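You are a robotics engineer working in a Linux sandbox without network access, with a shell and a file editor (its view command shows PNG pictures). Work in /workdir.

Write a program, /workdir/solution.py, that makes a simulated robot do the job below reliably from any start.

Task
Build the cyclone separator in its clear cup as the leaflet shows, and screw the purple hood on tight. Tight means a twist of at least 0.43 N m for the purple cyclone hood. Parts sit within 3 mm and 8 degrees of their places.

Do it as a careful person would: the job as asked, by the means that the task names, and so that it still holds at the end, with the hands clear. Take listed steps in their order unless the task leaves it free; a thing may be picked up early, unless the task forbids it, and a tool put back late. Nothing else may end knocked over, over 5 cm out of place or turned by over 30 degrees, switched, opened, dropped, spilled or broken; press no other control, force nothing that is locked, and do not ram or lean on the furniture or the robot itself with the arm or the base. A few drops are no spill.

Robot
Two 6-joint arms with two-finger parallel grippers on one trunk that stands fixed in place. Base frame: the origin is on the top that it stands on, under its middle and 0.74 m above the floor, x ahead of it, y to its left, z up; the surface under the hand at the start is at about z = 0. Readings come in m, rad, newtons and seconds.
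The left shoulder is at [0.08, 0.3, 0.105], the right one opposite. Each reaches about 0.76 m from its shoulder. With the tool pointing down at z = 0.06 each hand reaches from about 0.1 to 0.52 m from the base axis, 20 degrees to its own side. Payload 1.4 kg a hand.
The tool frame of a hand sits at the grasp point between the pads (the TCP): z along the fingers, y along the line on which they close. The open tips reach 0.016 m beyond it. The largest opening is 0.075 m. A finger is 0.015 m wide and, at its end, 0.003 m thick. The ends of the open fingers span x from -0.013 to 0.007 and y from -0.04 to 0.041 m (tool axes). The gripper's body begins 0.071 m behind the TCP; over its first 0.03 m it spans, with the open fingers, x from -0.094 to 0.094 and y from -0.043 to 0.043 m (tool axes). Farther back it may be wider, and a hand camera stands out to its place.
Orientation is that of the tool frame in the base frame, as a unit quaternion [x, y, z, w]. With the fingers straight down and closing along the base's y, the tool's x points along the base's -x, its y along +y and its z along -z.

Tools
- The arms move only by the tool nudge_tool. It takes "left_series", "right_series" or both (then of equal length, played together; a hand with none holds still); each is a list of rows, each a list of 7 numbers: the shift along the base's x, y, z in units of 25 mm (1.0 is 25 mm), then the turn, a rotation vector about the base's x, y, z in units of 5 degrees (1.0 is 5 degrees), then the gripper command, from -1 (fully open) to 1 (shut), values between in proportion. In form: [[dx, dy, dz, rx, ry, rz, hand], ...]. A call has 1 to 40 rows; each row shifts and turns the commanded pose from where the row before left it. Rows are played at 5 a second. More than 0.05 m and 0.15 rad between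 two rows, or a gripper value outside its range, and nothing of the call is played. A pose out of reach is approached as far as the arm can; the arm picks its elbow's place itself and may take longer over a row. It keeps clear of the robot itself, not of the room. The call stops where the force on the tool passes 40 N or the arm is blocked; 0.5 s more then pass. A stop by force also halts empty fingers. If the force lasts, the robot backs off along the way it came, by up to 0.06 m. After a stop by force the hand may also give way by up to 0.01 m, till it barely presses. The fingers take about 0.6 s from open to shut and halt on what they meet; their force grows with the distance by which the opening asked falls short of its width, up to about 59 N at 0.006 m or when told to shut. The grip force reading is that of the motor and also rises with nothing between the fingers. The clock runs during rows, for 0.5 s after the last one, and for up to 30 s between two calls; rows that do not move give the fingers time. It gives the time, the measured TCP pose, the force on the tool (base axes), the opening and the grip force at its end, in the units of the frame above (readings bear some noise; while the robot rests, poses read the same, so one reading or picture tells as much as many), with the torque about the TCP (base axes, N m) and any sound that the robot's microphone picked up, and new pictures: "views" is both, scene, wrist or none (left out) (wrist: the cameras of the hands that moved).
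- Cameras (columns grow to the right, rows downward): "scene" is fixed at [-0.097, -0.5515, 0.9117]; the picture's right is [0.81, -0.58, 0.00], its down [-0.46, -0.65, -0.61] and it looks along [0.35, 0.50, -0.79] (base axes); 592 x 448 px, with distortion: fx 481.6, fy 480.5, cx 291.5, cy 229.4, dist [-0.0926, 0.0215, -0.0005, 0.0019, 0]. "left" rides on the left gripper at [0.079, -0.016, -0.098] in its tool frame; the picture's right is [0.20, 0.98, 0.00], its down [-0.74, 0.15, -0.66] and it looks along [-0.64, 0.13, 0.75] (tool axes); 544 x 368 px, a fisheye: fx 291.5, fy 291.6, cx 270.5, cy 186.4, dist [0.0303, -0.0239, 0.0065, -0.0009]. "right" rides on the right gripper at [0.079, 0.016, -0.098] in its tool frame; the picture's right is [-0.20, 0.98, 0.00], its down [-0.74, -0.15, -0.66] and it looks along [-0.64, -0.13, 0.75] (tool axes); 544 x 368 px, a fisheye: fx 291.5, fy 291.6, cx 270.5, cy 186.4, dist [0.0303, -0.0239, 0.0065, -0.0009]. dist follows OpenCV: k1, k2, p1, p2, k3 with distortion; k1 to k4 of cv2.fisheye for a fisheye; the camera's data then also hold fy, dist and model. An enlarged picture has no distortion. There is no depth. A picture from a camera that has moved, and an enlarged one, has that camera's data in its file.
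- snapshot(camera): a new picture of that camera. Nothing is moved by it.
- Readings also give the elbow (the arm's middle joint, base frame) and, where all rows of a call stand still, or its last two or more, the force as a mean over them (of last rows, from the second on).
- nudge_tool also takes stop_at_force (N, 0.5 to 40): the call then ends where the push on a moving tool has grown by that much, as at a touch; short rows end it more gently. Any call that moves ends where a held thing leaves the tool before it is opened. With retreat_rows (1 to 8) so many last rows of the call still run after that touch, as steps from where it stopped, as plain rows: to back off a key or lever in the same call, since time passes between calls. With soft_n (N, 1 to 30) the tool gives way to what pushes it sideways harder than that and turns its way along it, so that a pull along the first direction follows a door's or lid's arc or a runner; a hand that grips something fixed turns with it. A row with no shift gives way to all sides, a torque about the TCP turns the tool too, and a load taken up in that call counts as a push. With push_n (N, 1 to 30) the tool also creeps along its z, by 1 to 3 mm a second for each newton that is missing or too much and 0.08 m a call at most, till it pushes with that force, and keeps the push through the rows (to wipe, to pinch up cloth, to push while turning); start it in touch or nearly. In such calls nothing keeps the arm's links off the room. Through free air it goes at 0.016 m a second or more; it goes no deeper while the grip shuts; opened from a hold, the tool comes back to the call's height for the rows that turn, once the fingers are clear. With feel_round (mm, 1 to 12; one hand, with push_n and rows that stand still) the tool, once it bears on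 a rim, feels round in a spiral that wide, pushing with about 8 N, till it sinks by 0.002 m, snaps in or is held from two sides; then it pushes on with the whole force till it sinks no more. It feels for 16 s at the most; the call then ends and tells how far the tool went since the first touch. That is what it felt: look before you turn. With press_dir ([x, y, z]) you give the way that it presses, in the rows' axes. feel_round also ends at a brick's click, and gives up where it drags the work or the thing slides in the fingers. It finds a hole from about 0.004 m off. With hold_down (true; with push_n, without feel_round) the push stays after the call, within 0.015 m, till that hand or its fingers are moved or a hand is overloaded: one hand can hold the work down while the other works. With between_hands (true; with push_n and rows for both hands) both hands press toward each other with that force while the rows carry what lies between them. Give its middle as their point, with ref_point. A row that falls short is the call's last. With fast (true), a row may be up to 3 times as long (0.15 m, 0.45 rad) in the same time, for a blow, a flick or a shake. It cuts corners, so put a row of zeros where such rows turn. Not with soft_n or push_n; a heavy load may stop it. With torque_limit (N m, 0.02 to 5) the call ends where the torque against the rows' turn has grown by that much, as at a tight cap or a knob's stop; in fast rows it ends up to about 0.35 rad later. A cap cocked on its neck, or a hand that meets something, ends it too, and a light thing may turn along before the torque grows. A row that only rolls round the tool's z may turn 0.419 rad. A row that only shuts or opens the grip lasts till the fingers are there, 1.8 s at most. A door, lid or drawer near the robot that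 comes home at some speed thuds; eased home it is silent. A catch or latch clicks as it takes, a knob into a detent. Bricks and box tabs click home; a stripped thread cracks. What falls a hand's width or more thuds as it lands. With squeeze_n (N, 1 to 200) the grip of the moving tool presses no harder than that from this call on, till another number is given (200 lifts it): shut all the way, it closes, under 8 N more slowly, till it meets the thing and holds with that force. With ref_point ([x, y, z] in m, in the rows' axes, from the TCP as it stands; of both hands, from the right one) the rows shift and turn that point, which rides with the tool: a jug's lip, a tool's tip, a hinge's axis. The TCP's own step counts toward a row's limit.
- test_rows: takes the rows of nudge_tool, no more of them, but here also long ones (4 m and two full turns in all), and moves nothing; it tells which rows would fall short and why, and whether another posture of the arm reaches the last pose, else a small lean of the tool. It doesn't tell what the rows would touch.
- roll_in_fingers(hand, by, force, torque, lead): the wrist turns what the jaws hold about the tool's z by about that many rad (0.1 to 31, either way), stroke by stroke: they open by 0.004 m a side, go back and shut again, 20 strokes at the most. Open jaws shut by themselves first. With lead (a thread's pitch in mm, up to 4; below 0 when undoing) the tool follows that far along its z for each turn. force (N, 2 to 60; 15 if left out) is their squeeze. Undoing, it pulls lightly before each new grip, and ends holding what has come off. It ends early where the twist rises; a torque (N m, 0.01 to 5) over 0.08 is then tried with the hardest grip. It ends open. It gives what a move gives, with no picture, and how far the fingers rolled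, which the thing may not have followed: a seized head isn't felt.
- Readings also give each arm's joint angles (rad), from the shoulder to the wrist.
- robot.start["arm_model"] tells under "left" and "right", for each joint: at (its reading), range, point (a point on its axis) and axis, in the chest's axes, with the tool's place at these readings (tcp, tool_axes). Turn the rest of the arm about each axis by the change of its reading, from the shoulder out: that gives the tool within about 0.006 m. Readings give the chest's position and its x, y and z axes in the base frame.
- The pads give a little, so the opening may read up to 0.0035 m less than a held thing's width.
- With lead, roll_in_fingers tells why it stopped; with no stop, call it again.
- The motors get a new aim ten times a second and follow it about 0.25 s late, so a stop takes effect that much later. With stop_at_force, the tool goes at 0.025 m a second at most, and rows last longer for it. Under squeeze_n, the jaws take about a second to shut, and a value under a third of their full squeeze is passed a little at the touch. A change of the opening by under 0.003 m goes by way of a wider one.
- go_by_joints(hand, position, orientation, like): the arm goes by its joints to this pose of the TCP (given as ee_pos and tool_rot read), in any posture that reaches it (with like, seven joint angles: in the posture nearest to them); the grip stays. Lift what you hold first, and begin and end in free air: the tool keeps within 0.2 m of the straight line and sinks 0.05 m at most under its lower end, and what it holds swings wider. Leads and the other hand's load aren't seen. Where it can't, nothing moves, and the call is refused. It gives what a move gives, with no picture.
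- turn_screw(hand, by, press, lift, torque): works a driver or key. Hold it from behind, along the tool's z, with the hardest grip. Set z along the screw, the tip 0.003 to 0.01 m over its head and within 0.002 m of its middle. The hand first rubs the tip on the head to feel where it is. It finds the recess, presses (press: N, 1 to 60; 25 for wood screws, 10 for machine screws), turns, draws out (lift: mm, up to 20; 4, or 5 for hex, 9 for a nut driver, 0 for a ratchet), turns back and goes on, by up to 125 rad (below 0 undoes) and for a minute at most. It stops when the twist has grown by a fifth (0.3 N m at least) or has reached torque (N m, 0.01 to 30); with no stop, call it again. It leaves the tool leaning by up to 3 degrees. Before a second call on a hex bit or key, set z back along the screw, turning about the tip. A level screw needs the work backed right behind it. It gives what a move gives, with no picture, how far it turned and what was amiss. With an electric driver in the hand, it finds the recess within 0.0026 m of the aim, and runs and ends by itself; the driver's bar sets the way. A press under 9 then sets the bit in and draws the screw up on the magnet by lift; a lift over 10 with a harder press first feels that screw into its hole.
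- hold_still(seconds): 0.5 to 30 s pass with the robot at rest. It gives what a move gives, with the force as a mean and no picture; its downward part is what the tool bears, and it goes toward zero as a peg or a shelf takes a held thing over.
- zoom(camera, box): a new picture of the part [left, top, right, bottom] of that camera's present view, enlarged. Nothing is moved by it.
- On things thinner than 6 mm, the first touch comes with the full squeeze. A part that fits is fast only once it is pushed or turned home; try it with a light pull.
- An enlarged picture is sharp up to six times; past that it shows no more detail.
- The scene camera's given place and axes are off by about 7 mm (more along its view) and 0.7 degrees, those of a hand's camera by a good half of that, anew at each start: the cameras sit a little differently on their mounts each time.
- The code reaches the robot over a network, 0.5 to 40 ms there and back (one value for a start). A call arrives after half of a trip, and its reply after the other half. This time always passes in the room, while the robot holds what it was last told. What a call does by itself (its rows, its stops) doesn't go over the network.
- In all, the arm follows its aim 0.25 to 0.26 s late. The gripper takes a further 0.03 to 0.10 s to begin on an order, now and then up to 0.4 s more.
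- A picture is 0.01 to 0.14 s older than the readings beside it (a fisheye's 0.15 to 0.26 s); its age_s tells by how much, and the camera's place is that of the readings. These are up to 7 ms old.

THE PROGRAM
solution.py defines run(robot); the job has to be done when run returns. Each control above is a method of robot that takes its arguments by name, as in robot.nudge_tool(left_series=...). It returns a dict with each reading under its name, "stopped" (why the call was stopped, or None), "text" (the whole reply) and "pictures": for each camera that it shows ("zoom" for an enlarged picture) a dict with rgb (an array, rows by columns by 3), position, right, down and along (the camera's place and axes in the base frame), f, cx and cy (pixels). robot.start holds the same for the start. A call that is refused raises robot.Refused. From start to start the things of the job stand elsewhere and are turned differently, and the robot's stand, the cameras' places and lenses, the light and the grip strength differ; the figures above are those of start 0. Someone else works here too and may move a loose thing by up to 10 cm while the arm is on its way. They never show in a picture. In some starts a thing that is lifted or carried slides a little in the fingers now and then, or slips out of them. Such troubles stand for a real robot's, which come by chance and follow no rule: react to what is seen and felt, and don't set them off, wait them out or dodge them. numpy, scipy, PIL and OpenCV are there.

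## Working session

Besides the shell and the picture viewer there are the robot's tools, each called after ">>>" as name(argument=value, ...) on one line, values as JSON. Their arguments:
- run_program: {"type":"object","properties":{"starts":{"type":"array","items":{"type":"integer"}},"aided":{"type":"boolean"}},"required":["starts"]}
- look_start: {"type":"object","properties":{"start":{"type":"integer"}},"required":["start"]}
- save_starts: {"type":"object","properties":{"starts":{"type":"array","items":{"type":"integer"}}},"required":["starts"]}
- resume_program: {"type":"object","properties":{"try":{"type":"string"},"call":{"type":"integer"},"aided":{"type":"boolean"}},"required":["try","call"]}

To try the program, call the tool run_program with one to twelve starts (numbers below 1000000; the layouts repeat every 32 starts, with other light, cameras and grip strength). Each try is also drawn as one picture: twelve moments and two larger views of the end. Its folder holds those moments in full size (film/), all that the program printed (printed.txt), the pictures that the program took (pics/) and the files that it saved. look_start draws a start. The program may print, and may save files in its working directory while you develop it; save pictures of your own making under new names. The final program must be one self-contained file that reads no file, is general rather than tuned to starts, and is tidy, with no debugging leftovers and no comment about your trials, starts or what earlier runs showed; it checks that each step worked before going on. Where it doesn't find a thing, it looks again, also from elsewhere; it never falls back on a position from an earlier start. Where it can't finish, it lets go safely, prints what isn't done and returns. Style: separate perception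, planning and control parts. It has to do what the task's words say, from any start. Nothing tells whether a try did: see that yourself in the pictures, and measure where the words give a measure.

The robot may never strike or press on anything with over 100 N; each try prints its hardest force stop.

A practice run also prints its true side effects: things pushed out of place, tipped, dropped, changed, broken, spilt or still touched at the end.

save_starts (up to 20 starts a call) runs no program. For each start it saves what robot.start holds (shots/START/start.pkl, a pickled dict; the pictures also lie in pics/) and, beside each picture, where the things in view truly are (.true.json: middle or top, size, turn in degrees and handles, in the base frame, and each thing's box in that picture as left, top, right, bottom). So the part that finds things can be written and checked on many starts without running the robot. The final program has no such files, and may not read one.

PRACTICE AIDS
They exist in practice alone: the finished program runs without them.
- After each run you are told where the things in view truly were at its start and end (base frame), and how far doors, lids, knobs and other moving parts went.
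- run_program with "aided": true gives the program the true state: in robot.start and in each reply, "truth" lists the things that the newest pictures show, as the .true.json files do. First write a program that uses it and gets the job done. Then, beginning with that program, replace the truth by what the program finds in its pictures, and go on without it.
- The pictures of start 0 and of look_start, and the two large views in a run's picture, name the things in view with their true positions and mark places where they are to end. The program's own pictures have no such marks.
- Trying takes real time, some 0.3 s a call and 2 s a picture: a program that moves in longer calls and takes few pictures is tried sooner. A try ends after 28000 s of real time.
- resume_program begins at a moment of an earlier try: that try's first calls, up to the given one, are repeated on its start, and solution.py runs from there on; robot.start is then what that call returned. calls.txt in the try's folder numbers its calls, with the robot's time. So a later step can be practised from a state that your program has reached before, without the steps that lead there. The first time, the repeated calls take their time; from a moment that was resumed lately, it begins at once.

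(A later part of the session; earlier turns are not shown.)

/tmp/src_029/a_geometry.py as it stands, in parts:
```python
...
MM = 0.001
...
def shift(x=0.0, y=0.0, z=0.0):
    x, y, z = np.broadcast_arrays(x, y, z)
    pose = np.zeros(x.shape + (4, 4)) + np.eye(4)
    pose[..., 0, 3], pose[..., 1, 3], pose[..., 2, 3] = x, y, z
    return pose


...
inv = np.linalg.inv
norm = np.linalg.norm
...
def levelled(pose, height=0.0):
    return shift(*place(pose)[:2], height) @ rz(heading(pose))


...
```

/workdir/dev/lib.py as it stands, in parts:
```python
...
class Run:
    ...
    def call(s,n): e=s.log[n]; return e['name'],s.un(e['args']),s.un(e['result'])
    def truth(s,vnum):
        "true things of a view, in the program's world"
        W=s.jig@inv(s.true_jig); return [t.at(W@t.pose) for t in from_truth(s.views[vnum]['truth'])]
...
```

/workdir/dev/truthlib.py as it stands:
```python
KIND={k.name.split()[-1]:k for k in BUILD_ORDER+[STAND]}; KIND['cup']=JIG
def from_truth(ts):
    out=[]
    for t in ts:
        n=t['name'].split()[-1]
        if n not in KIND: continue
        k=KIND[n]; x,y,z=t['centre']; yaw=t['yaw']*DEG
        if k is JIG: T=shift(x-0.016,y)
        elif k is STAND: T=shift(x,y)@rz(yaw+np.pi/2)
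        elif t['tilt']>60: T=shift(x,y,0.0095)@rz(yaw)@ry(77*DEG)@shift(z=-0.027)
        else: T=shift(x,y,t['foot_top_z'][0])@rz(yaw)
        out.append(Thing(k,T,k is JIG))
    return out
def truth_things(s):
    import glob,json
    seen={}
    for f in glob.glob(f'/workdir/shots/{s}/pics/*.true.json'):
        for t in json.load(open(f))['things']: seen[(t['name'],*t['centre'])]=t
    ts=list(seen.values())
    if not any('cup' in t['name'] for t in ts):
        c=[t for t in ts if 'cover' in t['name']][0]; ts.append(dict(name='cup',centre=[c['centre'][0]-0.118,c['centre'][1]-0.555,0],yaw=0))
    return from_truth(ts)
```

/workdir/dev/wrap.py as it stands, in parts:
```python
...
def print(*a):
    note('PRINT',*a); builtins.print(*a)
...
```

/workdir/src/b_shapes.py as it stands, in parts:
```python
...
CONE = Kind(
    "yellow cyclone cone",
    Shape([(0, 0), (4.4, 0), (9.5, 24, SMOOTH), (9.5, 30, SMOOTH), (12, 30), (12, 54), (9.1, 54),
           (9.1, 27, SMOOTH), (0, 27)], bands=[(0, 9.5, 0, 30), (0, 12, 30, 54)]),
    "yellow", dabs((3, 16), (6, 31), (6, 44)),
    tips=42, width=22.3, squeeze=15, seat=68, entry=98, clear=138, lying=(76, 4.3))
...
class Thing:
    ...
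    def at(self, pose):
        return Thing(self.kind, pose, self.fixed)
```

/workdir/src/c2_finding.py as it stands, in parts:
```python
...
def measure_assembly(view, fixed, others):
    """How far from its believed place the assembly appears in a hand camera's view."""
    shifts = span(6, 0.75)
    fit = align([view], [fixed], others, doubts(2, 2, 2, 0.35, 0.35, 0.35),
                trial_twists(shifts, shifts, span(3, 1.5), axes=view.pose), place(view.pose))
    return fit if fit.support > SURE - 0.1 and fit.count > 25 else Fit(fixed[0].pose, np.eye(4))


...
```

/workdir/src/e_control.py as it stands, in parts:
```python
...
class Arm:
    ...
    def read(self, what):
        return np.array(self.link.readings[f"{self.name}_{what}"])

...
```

```bash
cd /workdir; cat src/g_job.py; cat dev/wrap.py; cat dev/drop.py
```

```text
# =============================================================================
# The job: building
# =============================================================================

ATTEMPTS = 12
PRESS = 0.007           # how far the aim goes beyond a seat, to press the part home
STALLED = 0.0045        # a part that stays this much higher than its aim has caught on something
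WIGGLE = np.vstack([circle(2 * MM, 5, -0.003), (0, 0, -0.003)])
NUDGES = np.array([(0, 0), (0, 0), (1.5, 0), (-1.5, 0), (0, 1.5), (0, -1.5)]) * MM
TIGHT_TWIST = 0.58      # N m over the twist of free running; 0.43 is asked for
THREAD_STIFFNESS = 0.028 / DEG
LEAST_TURN, MOST_TURN = 270 * DEG, 1000 * DEG


class Screwing:
    """Turns the hood on its thread, stroke by stroke, and keeps count."""

    def __init__(self, hood):
        self.hood, self.turned, self.moments = hood, 0.0, []

    @property
    def lacking(self):
        """How much twist is still to come; the readings include the joints' friction."""
        if not self.moments:
            return TIGHT_TWIST
        return TIGHT_TWIST + np.clip(np.median(self.moments), 0, 0.3) - self.moments[-1]

    def tools(self, grips):
        """Tool poses for grips on the hood, at the height that it has now come down to."""
        return shift(z=-THREAD_LEAD * self.turned) @ shift(*place(self.hood.pose)) @ grips

    def tighten(self, arm, stroke):
        """Clockwise strokes till the twist says that the hood is tight."""
        while self.lacking > 0.03:
            if self.turned > MOST_TURN:
                raise Trouble("it does not get tight")
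            arm.grip(self.hood)
            angle, end = 0.0, STROKE_STEP * (len(stroke) - 1)
            while self.lacking > 0.03 and angle < end - DEG:
                step = min(np.clip(self.lacking / THREAD_STIFFNESS, 3 * DEG, 20 * DEG), end - angle)
                way = self.tools(rz(-angle - step * np.r_[0.5, 1]) @ stroke[0])
                arm.straight(shift(z=-PRESS) @ way, TRAVEL, touching=True)
                if not arm.holds(HOOD):
                    raise Trouble("the fingers have slipped off")
                angle, self.turned = angle + step, self.turned + step
                self.moments.append(arm.read("moment")[2])
            arm.let_go(openings(HOOD)[0])
            if self.lacking > 0.03:
                arm.straight(self.tools(stroke[::-4]), TRAVEL)

    def undo(self, arm, stroke):
        """Strokes the other way, till the hood is off its thread."""
        for _ in range(int(self.turned / (STROKE_STEP * (len(stroke) - 1)) + 1.5)):
            arm.straight(self.tools(stroke[::4]), TRAVEL)
            arm.grip(self.hood)
            self.turned = max(0, self.turned - STROKE_STEP * (len(stroke) - 1))
            arm.straight(self.tools(stroke[::-4]), CARRY, touching=True)
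            arm.let_go(openings(HOOD)[0])


class Job:
    def __init__(self, robot):
        link = Link(robot)
        self.arms = {name: Arm(link, name) for name in SIDE}
        self.bench = Bench()
        self.mover = Mover(self.arms, self.bench)
        self.eyes = Eyes(link, self.arms, self.bench)
        self.scout = Scout(self.arms, self.bench, self.eyes, self.mover)
        self.to_do, self.failed_moves, self.screwing = list(BUILD_ORDER), [], None

    def run(self):
        self.mover.rise()
        self.scout.survey()
        while self.to_do:
            self.persist(self.screw_on if self.to_do[0] is HOOD else self.build_in, self.to_do[0])
            self.to_do.pop(0)

    def persist(self, step, kind):
        """Tries the next step till it reports that it is done."""
        self.failed_moves = []
        for _ in range(ATTEMPTS):
            try:
                if step(kind):
                    return
            except Trouble as trouble:
                print(f"The {kind.name}: {trouble}.")
                try:
                    self.free_hand()
                except Trouble as trouble:
                    print(f"While drawing back: {trouble}.")
        raise Trouble(f"the {kind.name} could not be put in its place")

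    def build_in(self, kind):
        """Makes one move with a part; whether that has put it in its seat."""
        self.scout.update(kind)
        move = self.choose_move(kind)
        arm = self.arms[move.hand]
        try:
            self.pick(arm, move)
            self.put(arm, move.spot)
        except Trouble as trouble:
            self.failed_moves += [move] * (2 if isinstance(trouble, OutOfReach) else 1)
            raise
        return move.thing.fixed

    def choose_move(self, kind):
        """The best move, shunning those that are like the ones that failed."""
        planner = MovePlanner(self.mover.spaces())
        thing, seat = planner.match(self.bench.loose(kind), self.bench.seats(kind))
        moves = planner.moves(thing, seat, lambda: self.bench.stopovers(thing))
        if not moves:
            raise Trouble("neither hand can get at it")
        return min(moves, key=lambda move: move.cost
                   + 1.5 * sum(move.resembles(other) for other in self.failed_moves) ** 2)

    def pick(self, arm, move):
        thing = move.thing
        self.mover.travel(arm, arm.model.solve(thing.pose @ move.grip @ BACK_OFF),
                          openings(thing.kind)[0])
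        self.scout.confirm(arm, thing)
        tool = thing.pose @ move.grip
        arm.check_reach(tool)
        arm.straight([tool @ shift(z=-0.035), tool], APPROACH)
        arm.settle(tool, PAD, 1.8 * MM)
        arm.grip(thing)
        arm.straight([shift(z=LIFT) @ arm.tool], APPROACH)
        self.scout.check_grip(arm)

    def carry(self, arm, spot):
        """Brings the held part over the spot, turned as suits the arm best."""
        thing = arm.load.thing
        options = rz(np.arange(0, 2 * np.pi - DEG, spot.period or 3 * DEG)) @ inv(arm.load.pose)
        costs = place_cost(self.mover.space(arm), thing, spot, options)
        if not np.isfinite(costs.min()):
            raise Trouble("it cannot be put in as it is held")
        grip = options[costs.argmin()]
        self.mover.travel(arm, arm.model.solve(over_spot(arm.model, thing.kind, spot, grip)))
        arm.check_reach(spot.pose @ grip)

    def put(self, arm, spot):
        thing = arm.load.thing
        self.carry(arm, spot)
        target = spot.pose
        for nudge in NUDGES:
            above = shift(z=spot.entry + LOOK_ABOVE) @ tool_for(arm, target, spot.period)
            arm.straight([above], APPROACH)
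            self.scout.check_grip(arm)
            target, _ = self.scout.apparent(arm, spot, arm.held)
            if self.lower(arm, spot, shift(*nudge) @ target):
                break
        else:
            raise Trouble("it does not go in")
        thing.pose = spot.pose @ inv(target) @ arm.held.pose
        arm.let_go(openings(thing.kind)[1])
        self.mover.back_off(arm)
        self.verify(arm, thing, spot)

    def lower(self, arm, spot, target):
        """Lowers the held part onto the target; whether it went all the way."""
        tool = tool_for(arm, target, spot.period)
        poised = shift(z=spot.entry + 0.003) @ tool
        arm.straight([poised], INSERT)
        arm.settle(poised, place(arm.load.pose), 1.2 * MM)
        first = max(spot.entry - 0.009, -PRESS)
        for height in np.linspace(first, -PRESS, int(np.ceil((first + PRESS) / 0.02)) + 1):
            for way in (shift(z=[height]), shift(*WIGGLE.T) @ shift(z=height)):
                arm.straight(way @ tool, INSERT, touching=True)
                if place(arm.held.pose)[2] - place(target)[2] < max(height, 0) + STALLED:
                    break
            else:
                return False
        arm.settle(shift(z=-0.002) @ tool, place(arm.load.pose), 1.0 * MM)
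        return True

    def verify(self, arm, thing, spot):
        """Looks at a part that has been let go, and notes it as built in if it sits well."""
        target, view = self.scout.apparent(arm, spot, thing)
        seated = target @ rz(spin_to(spot.pose, thing.pose, spot.period))
        fit = measure_seated([view], thing.at(seated), self.bench.but(thing))
        if fit.support < SURE - 0.1:
            self.bench.things.remove(thing)
            raise Trouble("it cannot be made out where it was put")
        error = inv(seated) @ fit.pose
        thing.pose = spot.pose @ inv(target) @ fit.pose
        if spot.final:
            too_high = place(error)[2] > 3.5 * MM or tilt(error) > (
                3 * DEG if thing.kind.shape.radius > 0.04 else 6 * DEG)
            if too_high or norm(place(error)[:2]) > 5 * MM:
                raise Trouble("it does not sit right")
            thing.pose, thing.fixed = spot.pose @ rz(heading(inv(spot.pose) @ thing.pose)), True
            self.bench.things = self.bench.but(thing) + [thing]

    def screw_on(self, kind):
        """Puts the hood on if need be, and screws it tight; takes it back if it jams."""
        if not self.screwing:
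            if not self.build_in(kind):
                return False
            self.screwing = Screwing(self.bench.assembly[-1])
        screwing = self.screwing
        hand, stroke = screwing_stroke(self.mover.spaces(), screwing.hood)
        if hand is None:
            raise Trouble("neither hand can turn it")
        arm, start = self.arms[hand], screwing.tools(stroke[0])
        self.mover.travel(arm, arm.model.solve(start @ BACK_OFF), openings(kind)[0])
        arm.straight([start], APPROACH)
        screwing.tighten(arm, stroke)
        if screwing.turned < LEAST_TURN:
            screwing.undo(arm, stroke)
            screwing.hood.fixed, self.screwing = False, None
            raise Trouble("it jams before it is down")
        self.mover.back_off(arm)
        return True

    def free_hand(self):
        """After a trouble: puts down what is held, and draws the hand back."""
        arm = self.mover.active
        if not arm:
            return
        thing = arm.load.thing if arm.load else None
        if thing and not thing.fixed and arm.holds(thing.kind):
            for spot in self.bench.stopovers(arm.held):
                try:
                    return self.put(arm, spot)
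                except Trouble:
                    if not arm.load:
                        break
        if arm.load and not thing.fixed:
            self.bench.things.remove(thing)
        arm.let_go(min(max(arm.opening, arm.width + 0.011), FULL_OPENING))
        self.mover.back_off(arm)


def run(robot):
    job = Job(robot)
    try:
        job.run()
    except Trouble as trouble:
        names = ", ".join(dict.fromkeys(kind.name for kind in job.to_do))
        print(f"Stopped: {trouble}. Not done: {names}; the hood is not screwed tight.")
    try:
        if job.mover.active:
            job.mover.park(job.mover.active)
    except Trouble as trouble:
        print(f"The hand could not be parked: {trouble}.")


# ============================ development logging ============================
import pickle,io,os,time,traceback,builtins
class DEV:
    log=[]; views=[]; truth=[]; job=None; t0=time.time(); notes=[]; moves=[]
def note(*a):
    s='%6.1f '%(DEV.job.arms['left'].link.readings['clock'] if DEV.job else 0)+' '.join(str(x) for x in a)
    with open('notes.txt','a') as f: f.write(s+'\n')
def print(*a):
    note('PRINT',*a); builtins.print(*a)
class _P(pickle.Pickler):
    def persistent_id(s,o):
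        if isinstance(o,Kind): return ('kind',o.name)
        if isinstance(o,View) and hasattr(o,'num'): return ('view',o.num,o.pose.tolist(),None if o.table_tint is None else list(o.table_tint))
        if isinstance(o,Thing): return ('thing',o.kind.name,o.pose.tolist(),o.fixed)
        if isinstance(o,Fit): return ('fit',o.pose.tolist(),o.motion.tolist(),float(o.support),o.count,o.information.tolist())
def _dump(o):
    b=io.BytesIO(); _P(b).dump(o); return b.getvalue()
def _append(name,o):
    with open(name,'ab') as f: pickle.dump(o,f)
def _r(v,k=1): return '['+' '.join('%.*f'%(k,x) for x in np.ravel(v))+']'
def _true_pose(t):
    n=t['name'].split()[-1]; k=KIND.get(n)
    if k is None or 'centre' not in t: return None
    return k,np.array(t['centre']),t
def _vs_truth(thing):
    j=DEV.job.bench.jig
    if j is None or DEV.true_jig is None: return ''
    W=DEV.true_jig@inv(j.pose); m=apply(W,thing.middle[None])[0]
    c=[x for x in map(_true_pose,DEV.truth) if x and x[0] is thing.kind]
    if not c: return 'no truth'
    k,p,t=min(c,key=lambda x:norm(x[1]-m))
    s='err%s tilt %.1f/%s'%(_r((m-p)*1000),tilt(thing.pose)/DEG,t['tilt'])
    if k.period: s+=' yaw %.1f'%(wrap(heading(W@thing.pose)-t['yaw']*DEG-(np.pi/2 if k is STAND else 0),k.period)/DEG)
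    return s+' true%s'%_r(p*1000,0)
DEV.true_jig=None
KIND={k.name.split()[-1]:k for k in BUILD_ORDER+[STAND]}
_call=Link.call
def _logged_call(self,control,**a):
    r=_call(self,control,**a)
    if r.get('truth'):
        DEV.truth=r['truth']
        for t in r['truth']:
            if t['name'].endswith('cup') and DEV.true_jig is None: DEV.true_jig=shift(t['centre'][0]-0.016,t['centre'][1])
    if control=='test_rows' and 'every row is in reach' not in r['text']: note('  test_rows:',r['text'][:260].replace('\n',' '))
    if control=='nudge_tool':
        extra=[l for l in r['text'].split('\n') if not l.startswith(('left','right','chest','clock','truth','head'))]
        if extra: note('  >>',str(extra)[:300])
    return r
Link.call=_logged_call
_view=Eyes.view
def _logged_view(self,camera,picture):
    v=_view(self,camera,picture); v.num=len(DEV.views); DEV.views.append(None)
    os.makedirs('dbg',exist_ok=True); cv2.imwrite('dbg/%03d.png'%v.num,picture['rgb'][...,::-1],[cv2.IMWRITE_PNG_COMPRESSION,1]); cv2.imwrite('dbg/%03dc.png'%v.num,v.covered)
    _append('views.pkl',dict(num=v.num,camera=camera,meta={k:x for k,x in picture.items() if k!='rgb'},truth=DEV.truth,pose=v.pose,clock=self.link.readings['clock'],
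        arms={h:dict(joints=a.joints,readout=a.readout,trend=a.trend,errors=a.model.errors,mount=a.model.nominal_mount,width=a.width,force=a.read('ft_force')) for h,a in self.arms.items()}))
    return v
Eyes.view=_logged_view
def _wrap(name):
    f=globals()[name]
    def g(*a):
        blob=_dump(a); t=time.process_time(); r=f(*a); t=time.process_time()-t
        n=len(DEV.log); DEV.log.append(None); j=DEV.job.bench.jig
        _append('log.pkl',dict(n=n,name=name,args=blob,result=_dump(r),jig=None if j is None else j.pose,true_jig=DEV.true_jig))
        vs=a[0] if isinstance(a[0],list) else [a[0]]; tag='#%d %s v%s %.1fs'%(n,name,vs[-1].num if vs else None,t)
        if name=='find': note(tag,a[1].name,len(r),'of',a[2],*[_r(x.middle*1000,0) for x in r])
        elif name=='has_left':
            if r: note(tag,a[1].kind.name,'LEFT')
        elif name=='measure_camera': note(tag,'reach %.1f sup %.2f n %d'%(a[2],r[1].support,r[1].count),_r(mmdeg(gap(r[0],a[0].pose))))
        elif name=='measure_tcp': note(tag,None if r is None else _r((r-place(inv(a[1])))*1000))
        elif name=='measure_assembly': note(tag,'sup %.2f n %d'%(r.support,r.count),'top moves',_r((a[1][-1].at(r.motion@a[1][-1].pose).middle-a[1][-1].middle)*1000),_r(mmdeg(gap(r.motion,np.eye(4)))[3:]))
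        else: note(tag,a[1].kind.name.split()[-1],'sup %.2f n %d'%(r.support,r.count),'moved',_r(mmdeg(gap(r.pose,a[1].pose))),_vs_truth(a[1].at(r.pose)))
        return r
    globals()[name]=g
def mmdeg(v): return np.asarray(v)*np.repeat([1000,1/DEG],3)
for _n in 'find has_left measure_camera measure_tcp measure_assembly measure_loose measure_held measure_seated'.split(): _wrap(_n)
_follow=Arm.follow
def _logged_follow(self,corners,speed,touching=False):
    q0,a0,t0,l0=self.readout,self.aim,self.trend.copy(),self.lags.copy()
    try: _follow(self,corners,speed,touching)
    finally:
        T=self.model.tool(np.array(corners[-1]))
        _append('moves.pkl',dict(arm=self.name,q0=q0,aim0=a0,trend0=t0,lags=l0,corners=np.array(corners),speed=speed,touching=touching,q=self.readout,aim=self.aim,trend=self.trend,load=self.load.thing.kind.name if self.load else None))
        note('   %s v%.2f%s at'%(self.name[0],speed,'T' if touching else ''),_r(place(self.tool)*1000,0),'err',_r(mmdeg(gap(self.tool,T))),'F',_r(self.read('ft_force'),0),'Mz %.2f'%self.read('moment')[2],'w %.1f'%(self.width*1000))
Arm.follow=_logged_follow
def _trace(cls,name,after=None):
    f=getattr(cls,name)
    def g(self,*a):
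        t=time.time(); r=f(self,*a); note('== %s %.0fs real %.0f'%(name,time.time()-t,time.time()-DEV.t0),after(self,a,r) if after else ''); return r
    setattr(cls,name,g)
def _move(s,a,m):
    arm=s.arms[m.hand]; q=arm.model.solve(m.thing.pose@m.grip); u=arm.model.solve(m.spot.pose@m.grip_at_spot)
    return '%s %s cost %.1f pitch %.0f final %s'%(m.thing.kind.name.upper(),m.hand,m.cost,np.degrees(np.arcsin(-m.grip[2,0])),m.spot.final)+_r(q/DEG,0)+_r(u/DEG,0)
_trace(Job,'choose_move',_move)
_trace(Scout,'calibrate',lambda s,a,r:_r(a[0].model.errors/np.r_[[DEG]*6,[MM]*3,[DEG]*3,[MM]*3,[DEG]*3])+' resid '+' '.join('%.1f'%(norm(apply(a[0].model.camera(q)@inv(c),s.bench.jig.middle[None])[0]-s.bench.jig.middle)*1000) for q,c,_ in a[0].calibration.sightings))
def _surveyed(s,a,r):
    seen={}
    for v in _load('views.pkl'):
        for t in v['truth']: seen[(t['name'],*t['centre'])]=t
    DEV.truth=list(seen.values())
    return 'base '+_r(place(s.bench.robot_base)*1000)+(' true offset '+_r(mmdeg(gap(s.bench.jig.pose,DEV.true_jig))) if DEV.true_jig is not None else '')+''.join('\n         %s %s'%(t.kind.name.split()[-1],_vs_truth(t)) for t in s.bench.things[1:])
def _load(name):
    out=[]
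    with open(name,'rb') as f:
        while True:
            try: out.append(pickle.load(f))
            except EOFError: return out
_trace(Scout,'survey',_surveyed)
_trace(Job,'lower',lambda s,a,r:str(r)+' z %.1f'%((place(a[0].held.pose)[2]-place(a[2])[2])*1000))
_init=Job.__init__
def _job_init(self,robot): _init(self,robot); DEV.job=self
Job.__init__=_job_init
_run=run
def run(robot):
    try: _run(robot)
    except Exception: print(traceback.format_exc()[-1200:])
    note('END real %.0f'%(time.time()-DEV.t0)); builtins.print('end; to do:',len(DEV.job.to_do),'real %.0f'%(time.time()-DEV.t0))
import resource
_run2=run
def run(robot):
    _run2(robot); note('END maxrss MB',resource.getrusage(resource.RUSAGE_SELF).ru_maxrss//1024,'cpu %.0f'%time.process_time())


# ---- practice only: let parts fall on purpose, to see how they land and to try the recovery
class DROP:
    rng=np.random.default_rng(int(os.getcwd().split('start')[-1])+1000*int(os.getcwd().split('/')[-1][:3])); at=None; done=0; chance={}; default=1.0; stats_only=False; last=None
_carry=Job.carry
def _dropping_carry(self,arm,spot):
    key=len(self.to_do)
    if key!=DROP.last and spot.final:
        DROP.last=key
        if DROP.rng.random()<DROP.chance.get(arm.load.thing.kind,DROP.default): DROP.at=DROP.rng.uniform(0.05,1.0)
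    try: _carry(self,arm,spot)
    finally: DROP.at=None
Job.carry=_dropping_carry
_play=Arm.play
def _dropping_play(self,aims,**o):
    if DROP.at is None or not self.load or len(aims)<4: return _play(self,aims,**o)
    f,DROP.at=DROP.at,None; k=min(max(1,int(f*len(aims))),len(aims)-1,36); batch=np.array(list(aims[:k])+[aims[min(k+i,len(aims)-1)] for i in range(3)])
    ser=self.series(batch); rows=ser[self.name+'_series']; kind=self.load.thing.kind
    for r in rows[k:]: r[6]=1-2*min(kind.width*MM+0.012,FULL_OPENING)/FULL_OPENING
    P=self.model.tool(batch[k])@self.load.pose
    self.link.call('nudge_tool',**ser); self.aim=batch[-1]; self.link.call('hold_still',seconds=2); self.set_fingers(0.0)
    seen={}
    for cam in ('scene',self.name):
        for t in self.link.call('snapshot',camera=cam).get('truth',[]): seen[(t['name'],*t['centre'])]=t
    W=DEV.true_jig@inv(DEV.job.bench.jig.pose); known=[apply(W,t.middle[None])[0] for t in DEV.job.bench.but(self.load.thing)]
    out=[t for t in seen.values() if t['name'].split()[-1] in KIND and min(norm(np.array(t['centre'])-q) for q in known)>0.012]
    rel=lambda p:_r((np.array(p)-place(DEV.true_jig))*1000,0)
    note('DROP %s f%.2f from'%(kind.name.split()[-1],f),rel(place(W@P)),'->',*['%s %s tilt %s;'%(t['name'].split()[-1],rel(t['centre']),t['tilt']) for t in out])
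    raise Trouble('dropped on purpose')
Arm.play=_dropping_play
```

```bash
cd /workdir; python3 dev/final.py 29; cat dev/final.py; ls dev; cat dev/bias3.py | head -50
```

```text
029_start100 tube(0,0,0) skir(0,0,0) shro(-1,1,0) deck(-2,1,0) disc(-1,0,0) cart(-1,0,0) hood(0,0,6) cones r 36 35 34 36 34 36
029_start103 tube(0,-1,0) skir(1,-1,0) shro(1,0,0) deck(1,-1,0) disc(1,0,0) cart(1,0,0) hood(0,0,6) cones r 34 35 36 37 36 33
029_start104 tube(1,0,0) skir(1,-1,0) shro(0,-1,0) deck(1,0,0) disc(2,-1,0) cart(2,-1,0) hood(0,0,6) cones r 34 36 35 34 35 36
029_start105 tube(-1,0,0) skir(-1,0,0) shro(0,-1,0) deck(0,-1,0) disc(1,-1,0) cart(1,-1,0) hood(0,0,6) cones r 35 34 36 36 34 36
029_start107 tube(0,-1,0) skir(0,-2,0) shro(0,-1,0) deck(0,-2,0) disc(1,-2,0) cart(0,-2,0) hood(0,0,6) cones r 36 34 37 34 36 33
029_start108 tube(1,0,0) skir(1,0,0) shro(1,0,0) deck(0,1,0) disc(1,1,0) cart(2,1,0) hood(0,0,6) cones r 35 35 34 34 36 36
029_start110 tube(-1,0,0) skir(0,0,0) shro(1,0,0) deck(1,0,0) disc(1,1,0) cart(2,1,0) hood(0,0,6) cones r 33 37 35 36 34 35
029_start111 tube(0,0,0) skir(0,-1,0) shro(0,0,0) deck(0,0,0) disc(0,-1,0) cart(0,-1,0) hood(0,0,6) cones r 34 34 35 36 34 36
029_start96 tube(1,0,0) skir(0,-1,0) shro(1,0,0) deck(2,1,0) disc(3,1,0) cart(3,0,0) hood(0,0,6) cones r 36 35 36 33 34 37
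029_start97 tube(0,0,0) skir(1,0,0) shro(1,0,0) deck(1,1,0) disc(1,2,0) cart(1,2,0) hood(0,0,6) cones r 36 34 36 34 36 34
029_start98 tube(1,0,0) skir(1,-1,0) shro(1,1,0) deck(0,1,0) disc(127,-177,-113) cart(-41,-375,-126) hood(146,-323,-79) cones r 34 34 35 36 36 34
029_start99 tube(0,1,0) skir(1,2,0) shro(1,0,0) deck(2,0,0) disc(3,0,0) cart(3,1,0) hood(0,0,6) cones r 33 33 35 36 36 38
"""last true places of the built-in parts relative to the cup axis (mm)"""
import sys,glob,pickle,numpy as np
def load(n):
    out=[]
    with open(n,'rb') as f:
        while True:
            try: out.append(pickle.load(f))
            except Exception: return out
Z=dict(tube=48,skirt=59,shroud=84,deck=102,cone=95,disc=131,cartridge=141,hood=132)
for d in [d for n in sys.argv[1:] for d in sorted(glob.glob('/workdir/runs/%03d_start%s'%(int(n.split('.')[0]),n.split('.')[1] if '.' in n else '*')))]:
    V=load(d+'/views.pkl'); cup=next(t for v in V for t in v['truth'] if t['name'].endswith('cup')); ax=np.array(cup['centre'][:2])-(0.016,0)
    last={}; cones=[]
    for v in V:
        c=[t for t in v['truth'] if t['name'].endswith('cone') and np.hypot(*(np.array(t['centre'][:2])-ax))<0.05]
        if len(c)>=len(cones): cones=c
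        for t in v['truth']: last[t['name'].split()[-1]]=t
    s=d.split('/')[-1]
    for k in Z:
        if k in last and k!='cone':
            p=np.array(last[k]['centre'])*1000; e=np.r_[p[:2]-ax*1000,p[2]-Z[k]]
            s+=' %s(%s%s)'%(k[:4],','.join('%.0f'%x for x in e),' t%s'%last[k]['tilt'] if last[k]['tilt']>1 else '')
    s+=' cones r '+' '.join('%.0f'%(np.hypot(*(np.array(t['centre'][:2])-ax))*1000) for t in cones)
    print(s.replace('-0,','0,').replace('-0)','0)'))
base.py
bias.py
bias2.py
bias3.py
bundle.py
cal0.py
cam.py
digest.py
dims.py
drop.py
drop_stats.py
e1.py
e10.py
e11.py
e12.py
e13.py
e2.py
e3.py
e4.py
e5.py
e6.py
e7.py
e8.py
e9.py
exp_lib2.py
explore_lib.py
final.py
flip.py
geo.py
kin.py
lib.py
model0.py
photo.py
plantest.py
remeasure.py
sag.py
shapes0.py
sub.py
truthlib.py
w.py
wrap.py
exec(open('/workdir/dev/lib.py').read())
from collections import defaultdict
import re
S=defaultdict(list); PARENT={SKIRT:TUBE,SHROUD:None,DECK:SHROUD,DISC:DECK,CARTRIDGE:DISC,TUBE:None}
for d in [d for n in sys.argv[1:] for d in sorted(glob.glob('/workdir/runs/%03d_start*'%int(n)))]:
    R=Run('%d.%s'%(int(d.split('/')[-1][:3]),d.split('start')[-1])); L=R.log; N=open(d+'/notes.txt').read().split('\n'); fin={None:np.zeros(3)}; mv=R.moves
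    for i,e in enumerate(L):
        if e['name']!='measure_seated' or [x['name'] for x in L[i-3:i]]!=['measure_held','measure_assembly','measure_assembly']: continue
        (_,ah,rh),(_,a1,r1),(_,as_,rs)=[R.call(j) for j in (i-3,i-2,i)]; k=ah[1].kind
        if k not in PARENT: continue
        tr=lambda v:[t for t in R.truth(v.num) if t.kind is k]
        th,ts=tr(ah[0]),tr(as_[0][0])
        if not th or not ts or PARENT[k] not in fin: continue
        tool=ah[3]; u=-tool[:3,0]*(1,1,0); u/=norm(u); B=np.array([u,np.cross((0,0,1),u)])*1000
        seat=Thing(k,levelled(R.jig,k.seat*MM)); fin[k]=ts[0].middle-seat.middle
        aim=B@(seat.at(r1.motion@seat.pose).middle-seat.middle)-B@(ah[1].at(rh.pose).middle-th[0].middle)
        j=next(n for n,l in enumerate(N) if '#%d measure_seated'%i in l); j=max(n for n in range(j) if '== lower' in N[n]); j=max(n for n in range(j) if ' err [' in N[n] and ' at [' in N[n])
        er=np.array(re.search(r'err \[(.*?)\]',N[j]).group(1).split(),float); lever=ah[1].at(rh.pose).middle-place(tool)
        ctl=B@(er[:3]*MM+np.cross(er[3:]*DEG,lever))
        S[k.name].append(np.r_[B@fin[k],aim,ctl,B@fin[PARENT[k]]])
for k,v in S.items():
    v=np.array(v); y=np.r_[v[:,0],v[:,1]]; X=np.vstack([np.c_[v[:,2::2],np.tile((1,0),(len(v),1))],np.c_[v[:,3::2],np.tile((0,1),(len(v),1))]])
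    c=np.linalg.lstsq(X,y,rcond=None)[0]
    print('%-24s aim %.2f ctl %.2f parent %.2f const %.2f %.2f resid %.2f'%(k,*c,(y-X@c).std()),'| ctl',v[:,4:6].mean(0).round(1),v[:,4:6].std(0).round(1),'| rel to parent max %.1f'%norm(v[:,:2]-v[:,6:],axis=1).max())
```

```bash
cd /workdir; cat dev/lib.py; cat dev/remeasure.py; cat dev/plantest.py; cat dev/sub.py; nproc; free -g
```

```text
import sys,json,glob,pickle,time,os
for f in sorted(glob.glob('/workdir/src/[a-g]*.py')): exec(compile(open(f).read(),f,'exec'))
np.set_printoptions(precision=3,suppress=True,linewidth=170)
exec(open('/workdir/dev/truthlib.py').read())
def draw(view,things,others=(),scale=1.5,col=(0,255,0),im=None,mask=True):
    if im is None:
        im=view.picture['rgb'].copy()
        if mask: im[view.covered>0]=im[view.covered>0]*0.7+np.array([70,0,0])
        im=cv2.resize(im,None,fx=scale,fy=scale,interpolation=cv2.INTER_CUBIC)
    if things:
        for u,v in Outline(view,things,others).pixels: cv2.circle(im,(int(((u+.5)*scale-.5)*16),int(((v+.5)*scale-.5)*16)),10,col,-1,cv2.LINE_AA,4)
    return im
def tile(ims,cols,path='/tmp/m.png',scale=1):
    ims=[cv2.resize(i,None,fx=scale,fy=scale,interpolation=cv2.INTER_AREA) for i in ims] if scale!=1 else ims
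    h=max(i.shape[0] for i in ims); w=max(i.shape[1] for i in ims); M=np.zeros((h*((len(ims)+cols-1)//cols),w*cols,3),np.uint8)
    for k,i in enumerate(ims): M[k//cols*h:k//cols*h+i.shape[0],k%cols*w:k%cols*w+i.shape[1]]=i
    cv2.imwrite(path,M[...,::-1])
def label(im,t): im=im.copy(); cv2.putText(im,t,(5,18),0,0.55,(0,0,0),3); cv2.putText(im,t,(5,18),0,0.55,(255,255,0),1); return im
def nominal(h):
    s=SIDE[h]; return frame([[0.2028*s,0.9792,0],[-0.7385,0.153*s,-0.657],[-0.643,0.1333*s,0.754]],(0.079,-0.016*s,-0.098))
def q6(r,h): return np.array(r[h+'_joint angles'])[[0,1,3,4,5,6]]
def mmdeg(v): return np.round(np.asarray(v)*np.repeat([1000,1/DEG],3),1)
import io
KINDS={k.name:k for k in list(globals().values()) if isinstance(k,Kind)}
def _loadall(name):
    out=[]
    if not os.path.exists(name): return out
    with open(name,'rb') as f:
        while True:
            try: out.append(pickle.load(f))
            except EOFError: return out
class Run:
    def __init__(s,n):
        n=str(n).split('.')+['*']; s.dir=sorted(glob.glob('/workdir/runs/%03d_start%s'%(int(n[0]),n[1])))[-1]; s.views=_loadall(s.dir+'/views.pkl'); s.log=_loadall(s.dir+'/log.pkl'); s.cache={}
        s.jig=next((e['jig'] for e in s.log if e['jig'] is not None),None); s.true_jig=s.log[-1]['true_jig'] if s.log else None
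    @property
    def moves(s): return _loadall(s.dir+'/moves.pkl')
    def view(s,n,pose=None,tint=None):
        m=s.views[n]; v=View(dict(m['meta'],rgb=cv2.imread(s.dir+'/dbg/%03d.png'%n)[...,::-1].copy()),m['pose'] if pose is None else np.array(pose),[])
        v.covered=cv2.imread(s.dir+'/dbg/%03dc.png'%n,0); v.table_tint=None if tint is None else np.array(tint); v.num=n; v.info=m; return v
    def un(s,blob):
        things={}
        class U(pickle.Unpickler):
            def persistent_load(u,p):
                if p[0]=='kind': return KINDS[p[1]]
                if p[0]=='view': return s.view(*p[1:])
                if p[0]=='thing': return things.setdefault(str(p),Thing(KINDS[p[1]],np.array(p[2]),p[3]))
                if p[0]=='fit': return Fit(np.array(p[1]),np.array(p[2]),p[3],p[4],np.array(p[5]))
        return U(io.BytesIO(blob)).load()
    def call(s,n): e=s.log[n]; return e['name'],s.un(e['args']),s.un(e['result'])
    def truth(s,vnum):
        "true things of a view, in the program's world"
        W=s.jig@inv(s.true_jig); return [t.at(W@t.pose) for t in from_truth(s.views[vnum]['truth'])]
    def picture(s,n,scale=1,again=False):
        name,a,r=s.call(n)
        if again: r=globals()[name](*a)
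        v=a[0][-1] if isinstance(a[0],list) else a[0]
        if name=='measure_camera': v.pose=r[0]; return label(draw(v,[a[1]],scale=scale),'#%d %.2f'%(n,r[1].support))
        if name=='measure_assembly': return label(draw(v,[t.at(r.motion@t.pose) for t in a[1]],a[2],scale=scale),'#%d %.2f'%(n,r.support))
        im=draw(v,[a[1]],a[2],scale=scale,col=(255,0,0))
        if name=='has_left': return label(im,'#%d %s'%(n,r))
        return label(draw(v,[a[1].at(r.pose)],a[2],scale=scale,im=im),'#%d %s %.2f'%(n,name[8:],r.support))
"""re-runs logged measure_* calls with the current source; prints per kind/call statistics"""
exec(open('/workdir/dev/lib.py').read())
from collections import defaultdict
S=defaultdict(list)
for rn in sys.argv[1:]:
  R=Run(rn)
  for e in R.log:
    if e['name'] in('measure_loose','measure_held','measure_seated'):
        name,a,r=R.call(e['n']); f=globals()[name](*a); v=a[0][-1] if isinstance(a[0],list) else a[0]
        c=[t for t in R.truth(v.num) if t.kind is a[1].kind]
        if not c or (r.support<0.2 and f.support<0.2): continue
        t=min(c,key=lambda t:norm(t.middle-a[1].middle))
        S[name[8:],a[1].kind.name.split()[-1]].append((r.support,f.support,norm(a[1].at(r.pose).middle-t.middle)*1000,norm(a[1].at(f.pose).middle-t.middle)*1000))
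        if f.support<r.support-0.05 or f.support<0.5: print(rn,e['n'],name,a[1].kind.name,'%.2f->%.2f'%(r.support,f.support))
for k in sorted(S):
    v=np.array(S[k]); print('%-7s %-10s n%-3d sup %.2f->%.2f min %.2f->%.2f  err med %.1f->%.1f'%(*k,len(v),*v[:,:2].mean(0),*v[:,:2].min(0),*np.median(v[:,2:],0)))
exec(open('/workdir/dev/lib.py').read())
def world(s):
    b=Bench(); b.things=truth_things(s); b.jig=[t for t in b.things if t.kind is JIG][0]
    b.things=[b.jig]+b.but(b.jig)
    if not b.loose(STAND): b.things.append(Thing(STAND,b.jig.pose@shift(-0.01,-0.195)))
    M={h:ArmModel(SIDE[h],nominal(h)) for h in SIDE}; park={h:parkings(SIDE[h])[1] for h in SIDE}
    spaces=lambda:{h:Space(M[h],b.obstacles,arm_balls(M[o],park[o])) for h,o in (('left','right'),('right','left'))}
    return b,M,park,spaces
def main(s):
    b,M,park,spaces=world(s); out='L%-2d %s'%(s,(place(b.jig.pose)[:2]*1000).round()); t0=time.time()
    for kind in BUILD_ORDER:
        if not b.loose(kind): out+=' %s:missing'%kind.name.split()[-1]; continue
        for _ in range(4):
            P=MovePlanner(spaces()); thing,seat=P.match(b.loose(kind),b.seats(kind)); ms=P.moves(thing,seat,lambda:b.stopovers(thing))
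            if not ms: out+=' %s:NONE'%kind.name.split()[-1][:4]; break
            m=ms[0]
            if m.cost>3 or kind is CONE: out+=' %s%s%.0f'%('' if kind is CONE else kind.name.split()[-1][:4]+':',m.hand[0],m.cost)+('' if m.spot.final else '>')
            if m.spot.final: break
            thing.pose=m.spot.pose
        thing.pose,thing.fixed=seat.pose,True; b.things=b.but(thing)+[thing]
    h,g=screwing_stroke(spaces(),b.assembly[-1]); print(out,'screw',h,len(g),'%.0fs'%(time.time()-t0),flush=True)
if __name__=='__main__':
    for s in sys.argv[1:]: main(int(s))
def sub(p,a,b):
    p='/workdir/src/'+p if '/' not in p else p
    s=open(p).read(); assert s.count(a)==1,(p,a,s.count(a)); open(p,'w').write(s.replace(a,b))
2
               total        used        free      shared  buff/cache   available
Mem:               3           0           3           0           0           3
Swap:              0           0           0
```

```bash
cd /workdir; cat > dev/bias4.py <<'EOF'
exec(open('/workdir/dev/lib.py').read())
from collections import defaultdict
S=defaultdict(list); Q=defaultdict(list)
for d in [d for n in sys.argv[1:] for d in sorted(glob.glob('/workdir/runs/%03d_start*'%int(n)))]:
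    R=Run('%d.%s'%(int(d.split('/')[-1][:3]),d.split('start')[-1])); L=R.log
    chain=[]   # (nominal thing, measured thing)
    def chained(fixed):
        out=[]
        for t in fixed:
            c=[m for n,m in chain if n.kind is t.kind and norm(n.middle-t.middle)<0.008]
            out.append(t.at(shift(*(c[-1].middle-t.middle)[:2])@t.pose) if c else t)
        return out
    for i,e in enumerate(L):
        if e['name']!='measure_seated' or [x['name'] for x in L[i-3:i]]!=['measure_held','measure_assembly','measure_assembly']: continue
        (_,ah,rh),(_,a1,r1),(_,a2,r2),(_,as_,rs)=[R.call(j) for j in (i-3,i-2,i-1,i)]; k=ah[1].kind
        if rs.support<0.45: continue
        m2=measure_assembly(a2[0],chained(a2[1]),a2[2]).motion
        meas=Thing(k,inv(m2)@rs.pose); nom=Thing(k,inv(r2.motion)@as_[1].pose)
        tr=lambda v:sorted([t for t in R.truth(v.num) if t.kind is k],key=lambda t:norm(t.middle-nom.middle)+(0 if k is not CONE else 0))
        th,ts=tr(ah[0]),tr(as_[0][0])
        if ts:
            mj=measure_assembly(a2[0],a2[1][:1],a2[1][1:]+a2[2])
            Q[k.name].append(np.array([(Thing(k,inv(m)@rs.pose).middle-ts[0].middle)[:2] for m in (np.eye(4),r2.motion,m2,mj.motion)])*1000)
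        if th and k is not CONE:
            seat=Thing(k,levelled(R.jig,k.seat*MM)); held=(ah[1].at(rh.pose).middle-th[0].middle)[:2]
            m1=measure_assembly(a1[0],chained(a1[1]),a1[2]).motion
            mj=measure_assembly(a1[0],a1[1][:1],a1[1][1:]+a1[2])
            E=[(seat.at(m@seat.pose).middle-seat.middle)[:2]-held for m in (np.eye(4),r1.motion,m1,mj.motion)]
            E+= [(E[0]+E[1])/2,(E[0]+E[2])/2]
            S[k.name].append(np.r_[np.array(E)*1000,[(mj.support,mj.count)]])
        chain.append((nom,meas))
print('aim: calib, nominal-assembly, chain, jig only, half nominal, half chain')
for k,v in S.items():
    v=np.array(v); r=norm(v[:,:-1],axis=2); print('%-24s n%d rms'%(k,len(v)),np.sqrt((r**2).mean(0)).round(2),'max',r.max(0).round(1),'jig sup/n',v[:,-1].mean(0).round(2))
print('verify: calib, nominal, chain, jig only')
for k,v in Q.items():
    v=np.array(v); r=norm(v,axis=2); print('%-24s n%d rms'%(k,len(v)),np.sqrt((r**2).mean(0)).round(2),'max',r.max(0).round(1))
EOF
time python3 dev/bias4.py 26 29
```

```text
aim: calib, nominal-assembly, chain, jig only, half nominal, half chain
grey dust tube           n18 rms [1.11 0.8  0.8  0.8  0.89 0.89] max [1.9 1.3 1.3 1.3 1.5 1.5] jig sup/n [  0.71 526.94]
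orange dust skirt        n18 rms [0.7  0.44 0.45 0.45 0.49 0.49] max [1.2 0.8 0.8 0.8 0.8 0.8] jig sup/n [  0.71 379.11]
mesh shroud              n18 rms [0.82 0.57 0.56 0.56 0.65 0.63] max [1.5 0.8 0.8 0.8 1.1 1. ] jig sup/n [  0.75 382.5 ]
white cone deck          n18 rms [0.78 0.9  0.53 0.7  0.65 0.53] max [1.5 1.4 0.9 1.5 1.1 0.9] jig sup/n [  0.73 201.5 ]
blue vortex disc         n17 rms [0.84 1.17 1.   1.13 0.8  0.77] max [1.5 1.6 1.6 2.2 1.6 1.6] jig sup/n [ 0.69 73.71]
small pleated cartridge  n17 rms [0.74 1.62 0.95 1.39 0.89 0.64] max [1.6 3.1 1.7 2.9 1.8 1.2] jig sup/n [ 0.76 55.82]
purple cyclone hood      n17 rms [0.94 0.95 0.95 0.95 0.93 0.93] max [1.6 1.6 1.6 1.6 1.6 1.6] jig sup/n [0.15 6.47]
verify: calib, nominal, chain, jig only
grey dust tube           n18 rms [1.1  0.78 0.78 0.78] max [2.3 1.6 1.6 1.6]
orange dust skirt        n18 rms [0.79 0.39 0.4  0.38] max [1.4 0.7 0.7 0.6]
mesh shroud              n18 rms [0.88 0.88 0.49 0.54] max [1.6 1.6 0.9 1. ]
white cone deck          n18 rms [1.01 0.86 0.65 0.57] max [2.  1.9 1.2 1.2]
yellow cyclone cone      n107 rms [2.34 2.04 1.88 2.06] max [13.8 14.1 13.2 14.5]
blue vortex disc         n17 rms [0.79 1.17 1.03 1.6 ] max [1.3 1.7 1.6 3.6]
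small pleated cartridge  n17 rms [1.04 1.73 1.11 1.04] max [2.9 2.8 1.9 1.9]
purple cyclone hood      n17 rms [0.81 0.75 0.83 0.72] max [1.6 1.5 1.8 1.5]
real	2m28.083s
user	2m25.616s
sys	0m2.487s
```

```bash
cd /workdir; python3 dev/bias3.py 26 29; grep -n "DISC" -A22 runs/029_start96/notes.txt | cut -c1-200 | head -40;  grep -n "DISC" -A22 runs/029_start99/notes.txt | cut -c1-200 | head -40
```

```text
grey dust tube           aim 0.59 ctl 0.52 parent 0.00 const 0.07 -0.22 resid 0.55 | ctl [0.2 0.1] [0.3 0.4] | rel to parent max 1.7
orange dust skirt        aim 0.11 ctl 0.68 parent 0.16 const 0.25 -0.05 resid 0.41 | ctl [0.5 0. ] [0.5 0.5] | rel to parent max 1.9
mesh shroud              aim -0.03 ctl 0.42 parent -0.00 const 0.27 0.04 resid 0.46 | ctl [ 0.3 -0.2] [0.5 0.5] | rel to parent max 1.3
white cone deck          aim 0.58 ctl 0.87 parent 0.37 const -0.13 0.01 resid 0.57 | ctl [ 0.3 -0.1] [0.6 0.5] | rel to parent max 1.7
blue vortex disc         aim 0.90 ctl 0.67 parent 0.07 const 0.38 -0.34 resid 0.37 | ctl [ 0.2 -0.2] [0.6 0.4] | rel to parent max 2.9
small pleated cartridge  aim 0.77 ctl 0.74 parent 0.24 const 0.24 -0.40 resid 0.52 | ctl [0.4 0.3] [0.5 0.5] | rel to parent max 1.4
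282: 417.8 == choose_move 0s real 913 BLUE VORTEX DISC right cost 0.6 pitch 20 final True[29 22 98 35 84 -17][60 25 67 63 94 12]
283- 423.3    l v0.20 at [252 467 278] err [-0.9 -0.6 1.4 0.5 -0.2 -0.0] F [0 -0 -1] Mz 0.00 w 33.4
284- 427.1    r v0.20 at [428 -120 75] err [-2.0 -1.1 -0.0 0.3 -0.3 -0.0] F [0 -0 -0] Mz -0.01 w 44.7
285- 427.1 #210 measure_loose v167 0.4s disc sup 0.69 n 556 moved [-2.6 -0.5 2.0 0.2 -0.1 0.1] err[-0.1 0.2 0.4] tilt 0.1/0 yaw 0.0 true[427 -100 18]
286- 429.4    r v0.06 at [438 -109 35] err [0.0 -0.7 0.4 -0.3 0.1 0.2] F [-0 0 1] Mz 0.04 w 44.7
287- 432.4    r v0.06 at [435 -111 56] err [-2.6 -1.7 -3.6 -0.5 0.6 -0.0] F [-1 -0 -1] Mz 0.02 w 20.5
288- 432.4 #212 measure_held v168 0.2s disc sup 0.68 n 441 moved [-0.0 -0.5 -0.2 0.1 0.0 -0.0] err[0.1 -0.2 0.5] tilt 0.8/1 yaw -0.1 true[424 -102 39]
289- 437.0    r v0.15 at [302 56 171] err [-0.8 -0.2 -1.1 0.0 0.5 0.1] F [-1 -2 -2] Mz 0.06 w 20.5
290- 438.4    r v0.06 at [302 56 162] err [-0.4 0.3 -1.2 -0.3 0.4 0.1] F [1 1 1] Mz 0.00 w 20.5
291- 438.4 #213 measure_held v169 0.2s disc sup 0.65 n 443 moved [-0.1 -0.1 0.0 -0.1 -0.0 0.0] err[0.4 -0.8 0.7] tilt 0.6/1 yaw 0.0 true[291 66 145]
292- 438.4 #214 measure_assembly v170 0.6s sup 0.57 n 733 top moves [1.5 -0.2 0.2] [-0.2 0.1 0.2]
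293- 440.3    r v0.03 at [305 54 158] err [1.1 -1.9 -0.9 -0.2 0.0 0.1] F [1 2 0] Mz -0.02 w 20.5
294- 441.2    r v0.03 at [306 58 159] err [1.4 2.4 -0.7 0.3 -0.5 -0.2] F [-2 -4 -2] Mz 0.05 w 20.5
295- 442.3    r v0.03 at [304 57 157] err [-0.5 0.9 -1.9 -0.2 0.2 0.0] F [-2 -4 -3] Mz -0.04 w 20.5
296- 443.6    r v0.03T at [303 58 147] err [-1.2 2.3 0.2 0.1 -0.0 0.1] F [2 2 1] Mz -0.02 w 20.5
297- 444.7    r v0.03T at [304 57 147] err [-0.7 1.2 6.9 1.0 -0.5 0.3] F [-0 3 3] Mz 0.01 w 20.5
298- 445.9    r v0.03 at [305 56 147] err [0.6 0.1 1.5 0.2 -0.2 0.0] F [-1 0 -0] Mz 0.02 w 20.5
299- 445.9 == lower 37s real 981 True z -0.5
300- 449.7    r v0.06 at [294 45 190] err [0.5 -0.4 0.3 -0.2 0.0 -0.1] F [0 0 -0] Mz 0.00 w 31.5
301- 449.7 #215 measure_assembly v171 0.5s sup 0.57 n 603 top moves [1.9 -0.2 0.6] [-0.2 0.0 0.1]
302- 449.7 #216 measure_seated v171 0.3s disc sup 0.67 n 552 moved [0.6 0.2 0.5 0.1 -0.0 0.0] err[0.4 -1.0 1.0] tilt 0.1/0 yaw 0.0 true[294 66 131]
303- 449.7 == choose_move 0s real 1008 SMALL PLEATED CARTRIDGE right cost 1.4 pitch 25 final True[1 -6 132 50 114 88][59 19 75 55 89 -3]
304- 456.1    r v0.20 at [320 -316 70] err [1.7 0.7 2.0 0.2 -0.6 0.1] F [2 0 0] Mz 0.03 w 74.5
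276: 366.2 == choose_move 0s real 834 BLUE VORTEX DISC right cost 0.1 pitch 20 final True[4 9 115 33 88 -6][36 -8 106 60 86 -8]
277- 372.1    l v0.20 at [213 433 280] err [-0.8 -0.1 3.4 0.7 -0.4 0.1] F [1 0 1] Mz 0.03 w 33.7
278- 374.9    r v0.20 at [364 -318 78] err [-1.4 -0.8 1.6 0.1 -0.1 -0.4] F [-1 -0 1] Mz 0.01 w 44.1
279- 374.9 #207 measure_loose v164 0.4s disc sup 0.73 n 529 moved [-1.2 -2.3 0.8 0.1 0.1 0.1] err[-0.5 -1.2 0.6] tilt 0.1/0 yaw -0.2 true[410 -277 18]
280- 377.1    r v0.06 at [379 -317 35] err [-0.7 0.1 -0.1 0.1 -0.0 -0.0] F [-0 0 1] Mz 0.02 w 44.1
281- 379.9    r v0.06 at [377 -317 56] err [-1.2 -0.2 -2.4 -0.0 0.6 -0.1] F [0 -1 -1] Mz -0.01 w 20.6
282- 379.9 #209 measure_held v165 0.2s disc sup 0.71 n 439 moved [-0.6 0.2 0.0 -0.1 -0.0 -0.1] err[0.5 -1.2 2.2] tilt 0.6/1 yaw -0.4 true[407 -277 39]
283- 384.2    r v0.15 at [261 -175 171] err [-1.4 2.1 0.3 0.2 0.1 0.1] F [1 2 1] Mz -0.02 w 20.6
284- 385.3    r v0.06 at [261 -177 162] err [-1.4 0.1 -0.5 0.1 0.0 0.3] F [0 1 1] Mz -0.03 w 20.6
285- 385.3 #210 measure_held v166 0.2s disc sup 0.67 n 438 moved [0.0 -0.1 -0.0 -0.1 -0.0 -0.0] err[-0.5 -0.9 1.5] tilt 0.0/0 yaw 0.1 true[291 -134 145]
286- 385.3 #211 measure_assembly v167 0.5s sup 0.56 n 834 top moves [0.6 -1.3 1.1] [0.1 0.2 0.7]
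287- 387.1    r v0.03 at [263 -178 157] err [-0.3 0.7 -1.9 -0.5 0.2 -0.1] F [-1 -0 -0] Mz -0.02 w 20.6
288- 388.5    r v0.03T at [264 -178 147] err [0.4 -0.2 0.3 -0.0 0.3 0.2] F [0 1 0] Mz 0.02 w 20.6
289- 389.6    r v0.03T at [265 -179 147] err [1.7 -0.5 7.2 0.2 -0.8 -0.0] F [1 1 4] Mz 0.00 w 20.6
290- 390.5    r v0.03 at [265 -179 146] err [1.5 -0.7 1.1 0.3 -0.3 -0.1] F [-1 -2 2] Mz 0.04 w 20.6
291- 391.4    r v0.03 at [265 -179 147] err [1.3 -0.6 1.6 0.2 -0.5 -0.0] F [0 0 3] Mz -0.01 w 20.6
292- 392.4    r v0.03 at [265 -178 146] err [0.8 0.2 1.1 0.2 -0.4 0.0] F [2 -1 4] Mz 0.06 w 20.6
293- 392.4 == lower 59s real 924 True z -0.9
294- 396.2    r v0.06 at [254 -191 188] err [0.2 -0.9 -1.5 -0.2 0.3 0.0] F [0 0 0] Mz -0.05 w 31.7
295- 396.2 #212 measure_assembly v168 0.5s sup 0.57 n 708 top moves [0.4 -0.9 1.1] [0.1 -0.0 0.2]
296- 396.2 #213 measure_seated v168 0.3s disc sup 0.68 n 550 moved [1.6 -0.1 0.3 -0.1 0.1 0.6] err[-1.0 -0.9 1.4] tilt 0.1/0 yaw -0.3 true[295 -135 131]
297- 396.2 == choose_move 0s real 951 SMALL PLEATED CARTRIDGE right cost 0.3 pitch 20 final True[-65 -24 145 38 100 24][37 -8 105 61 92 7]
298- 402.8    r v0.20 at [117 -502 72] err [0.8 -0.0 2.0 -0.4 -0.4 0.0] F [1 -0 1] Mz 0.01 w 75.2
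```

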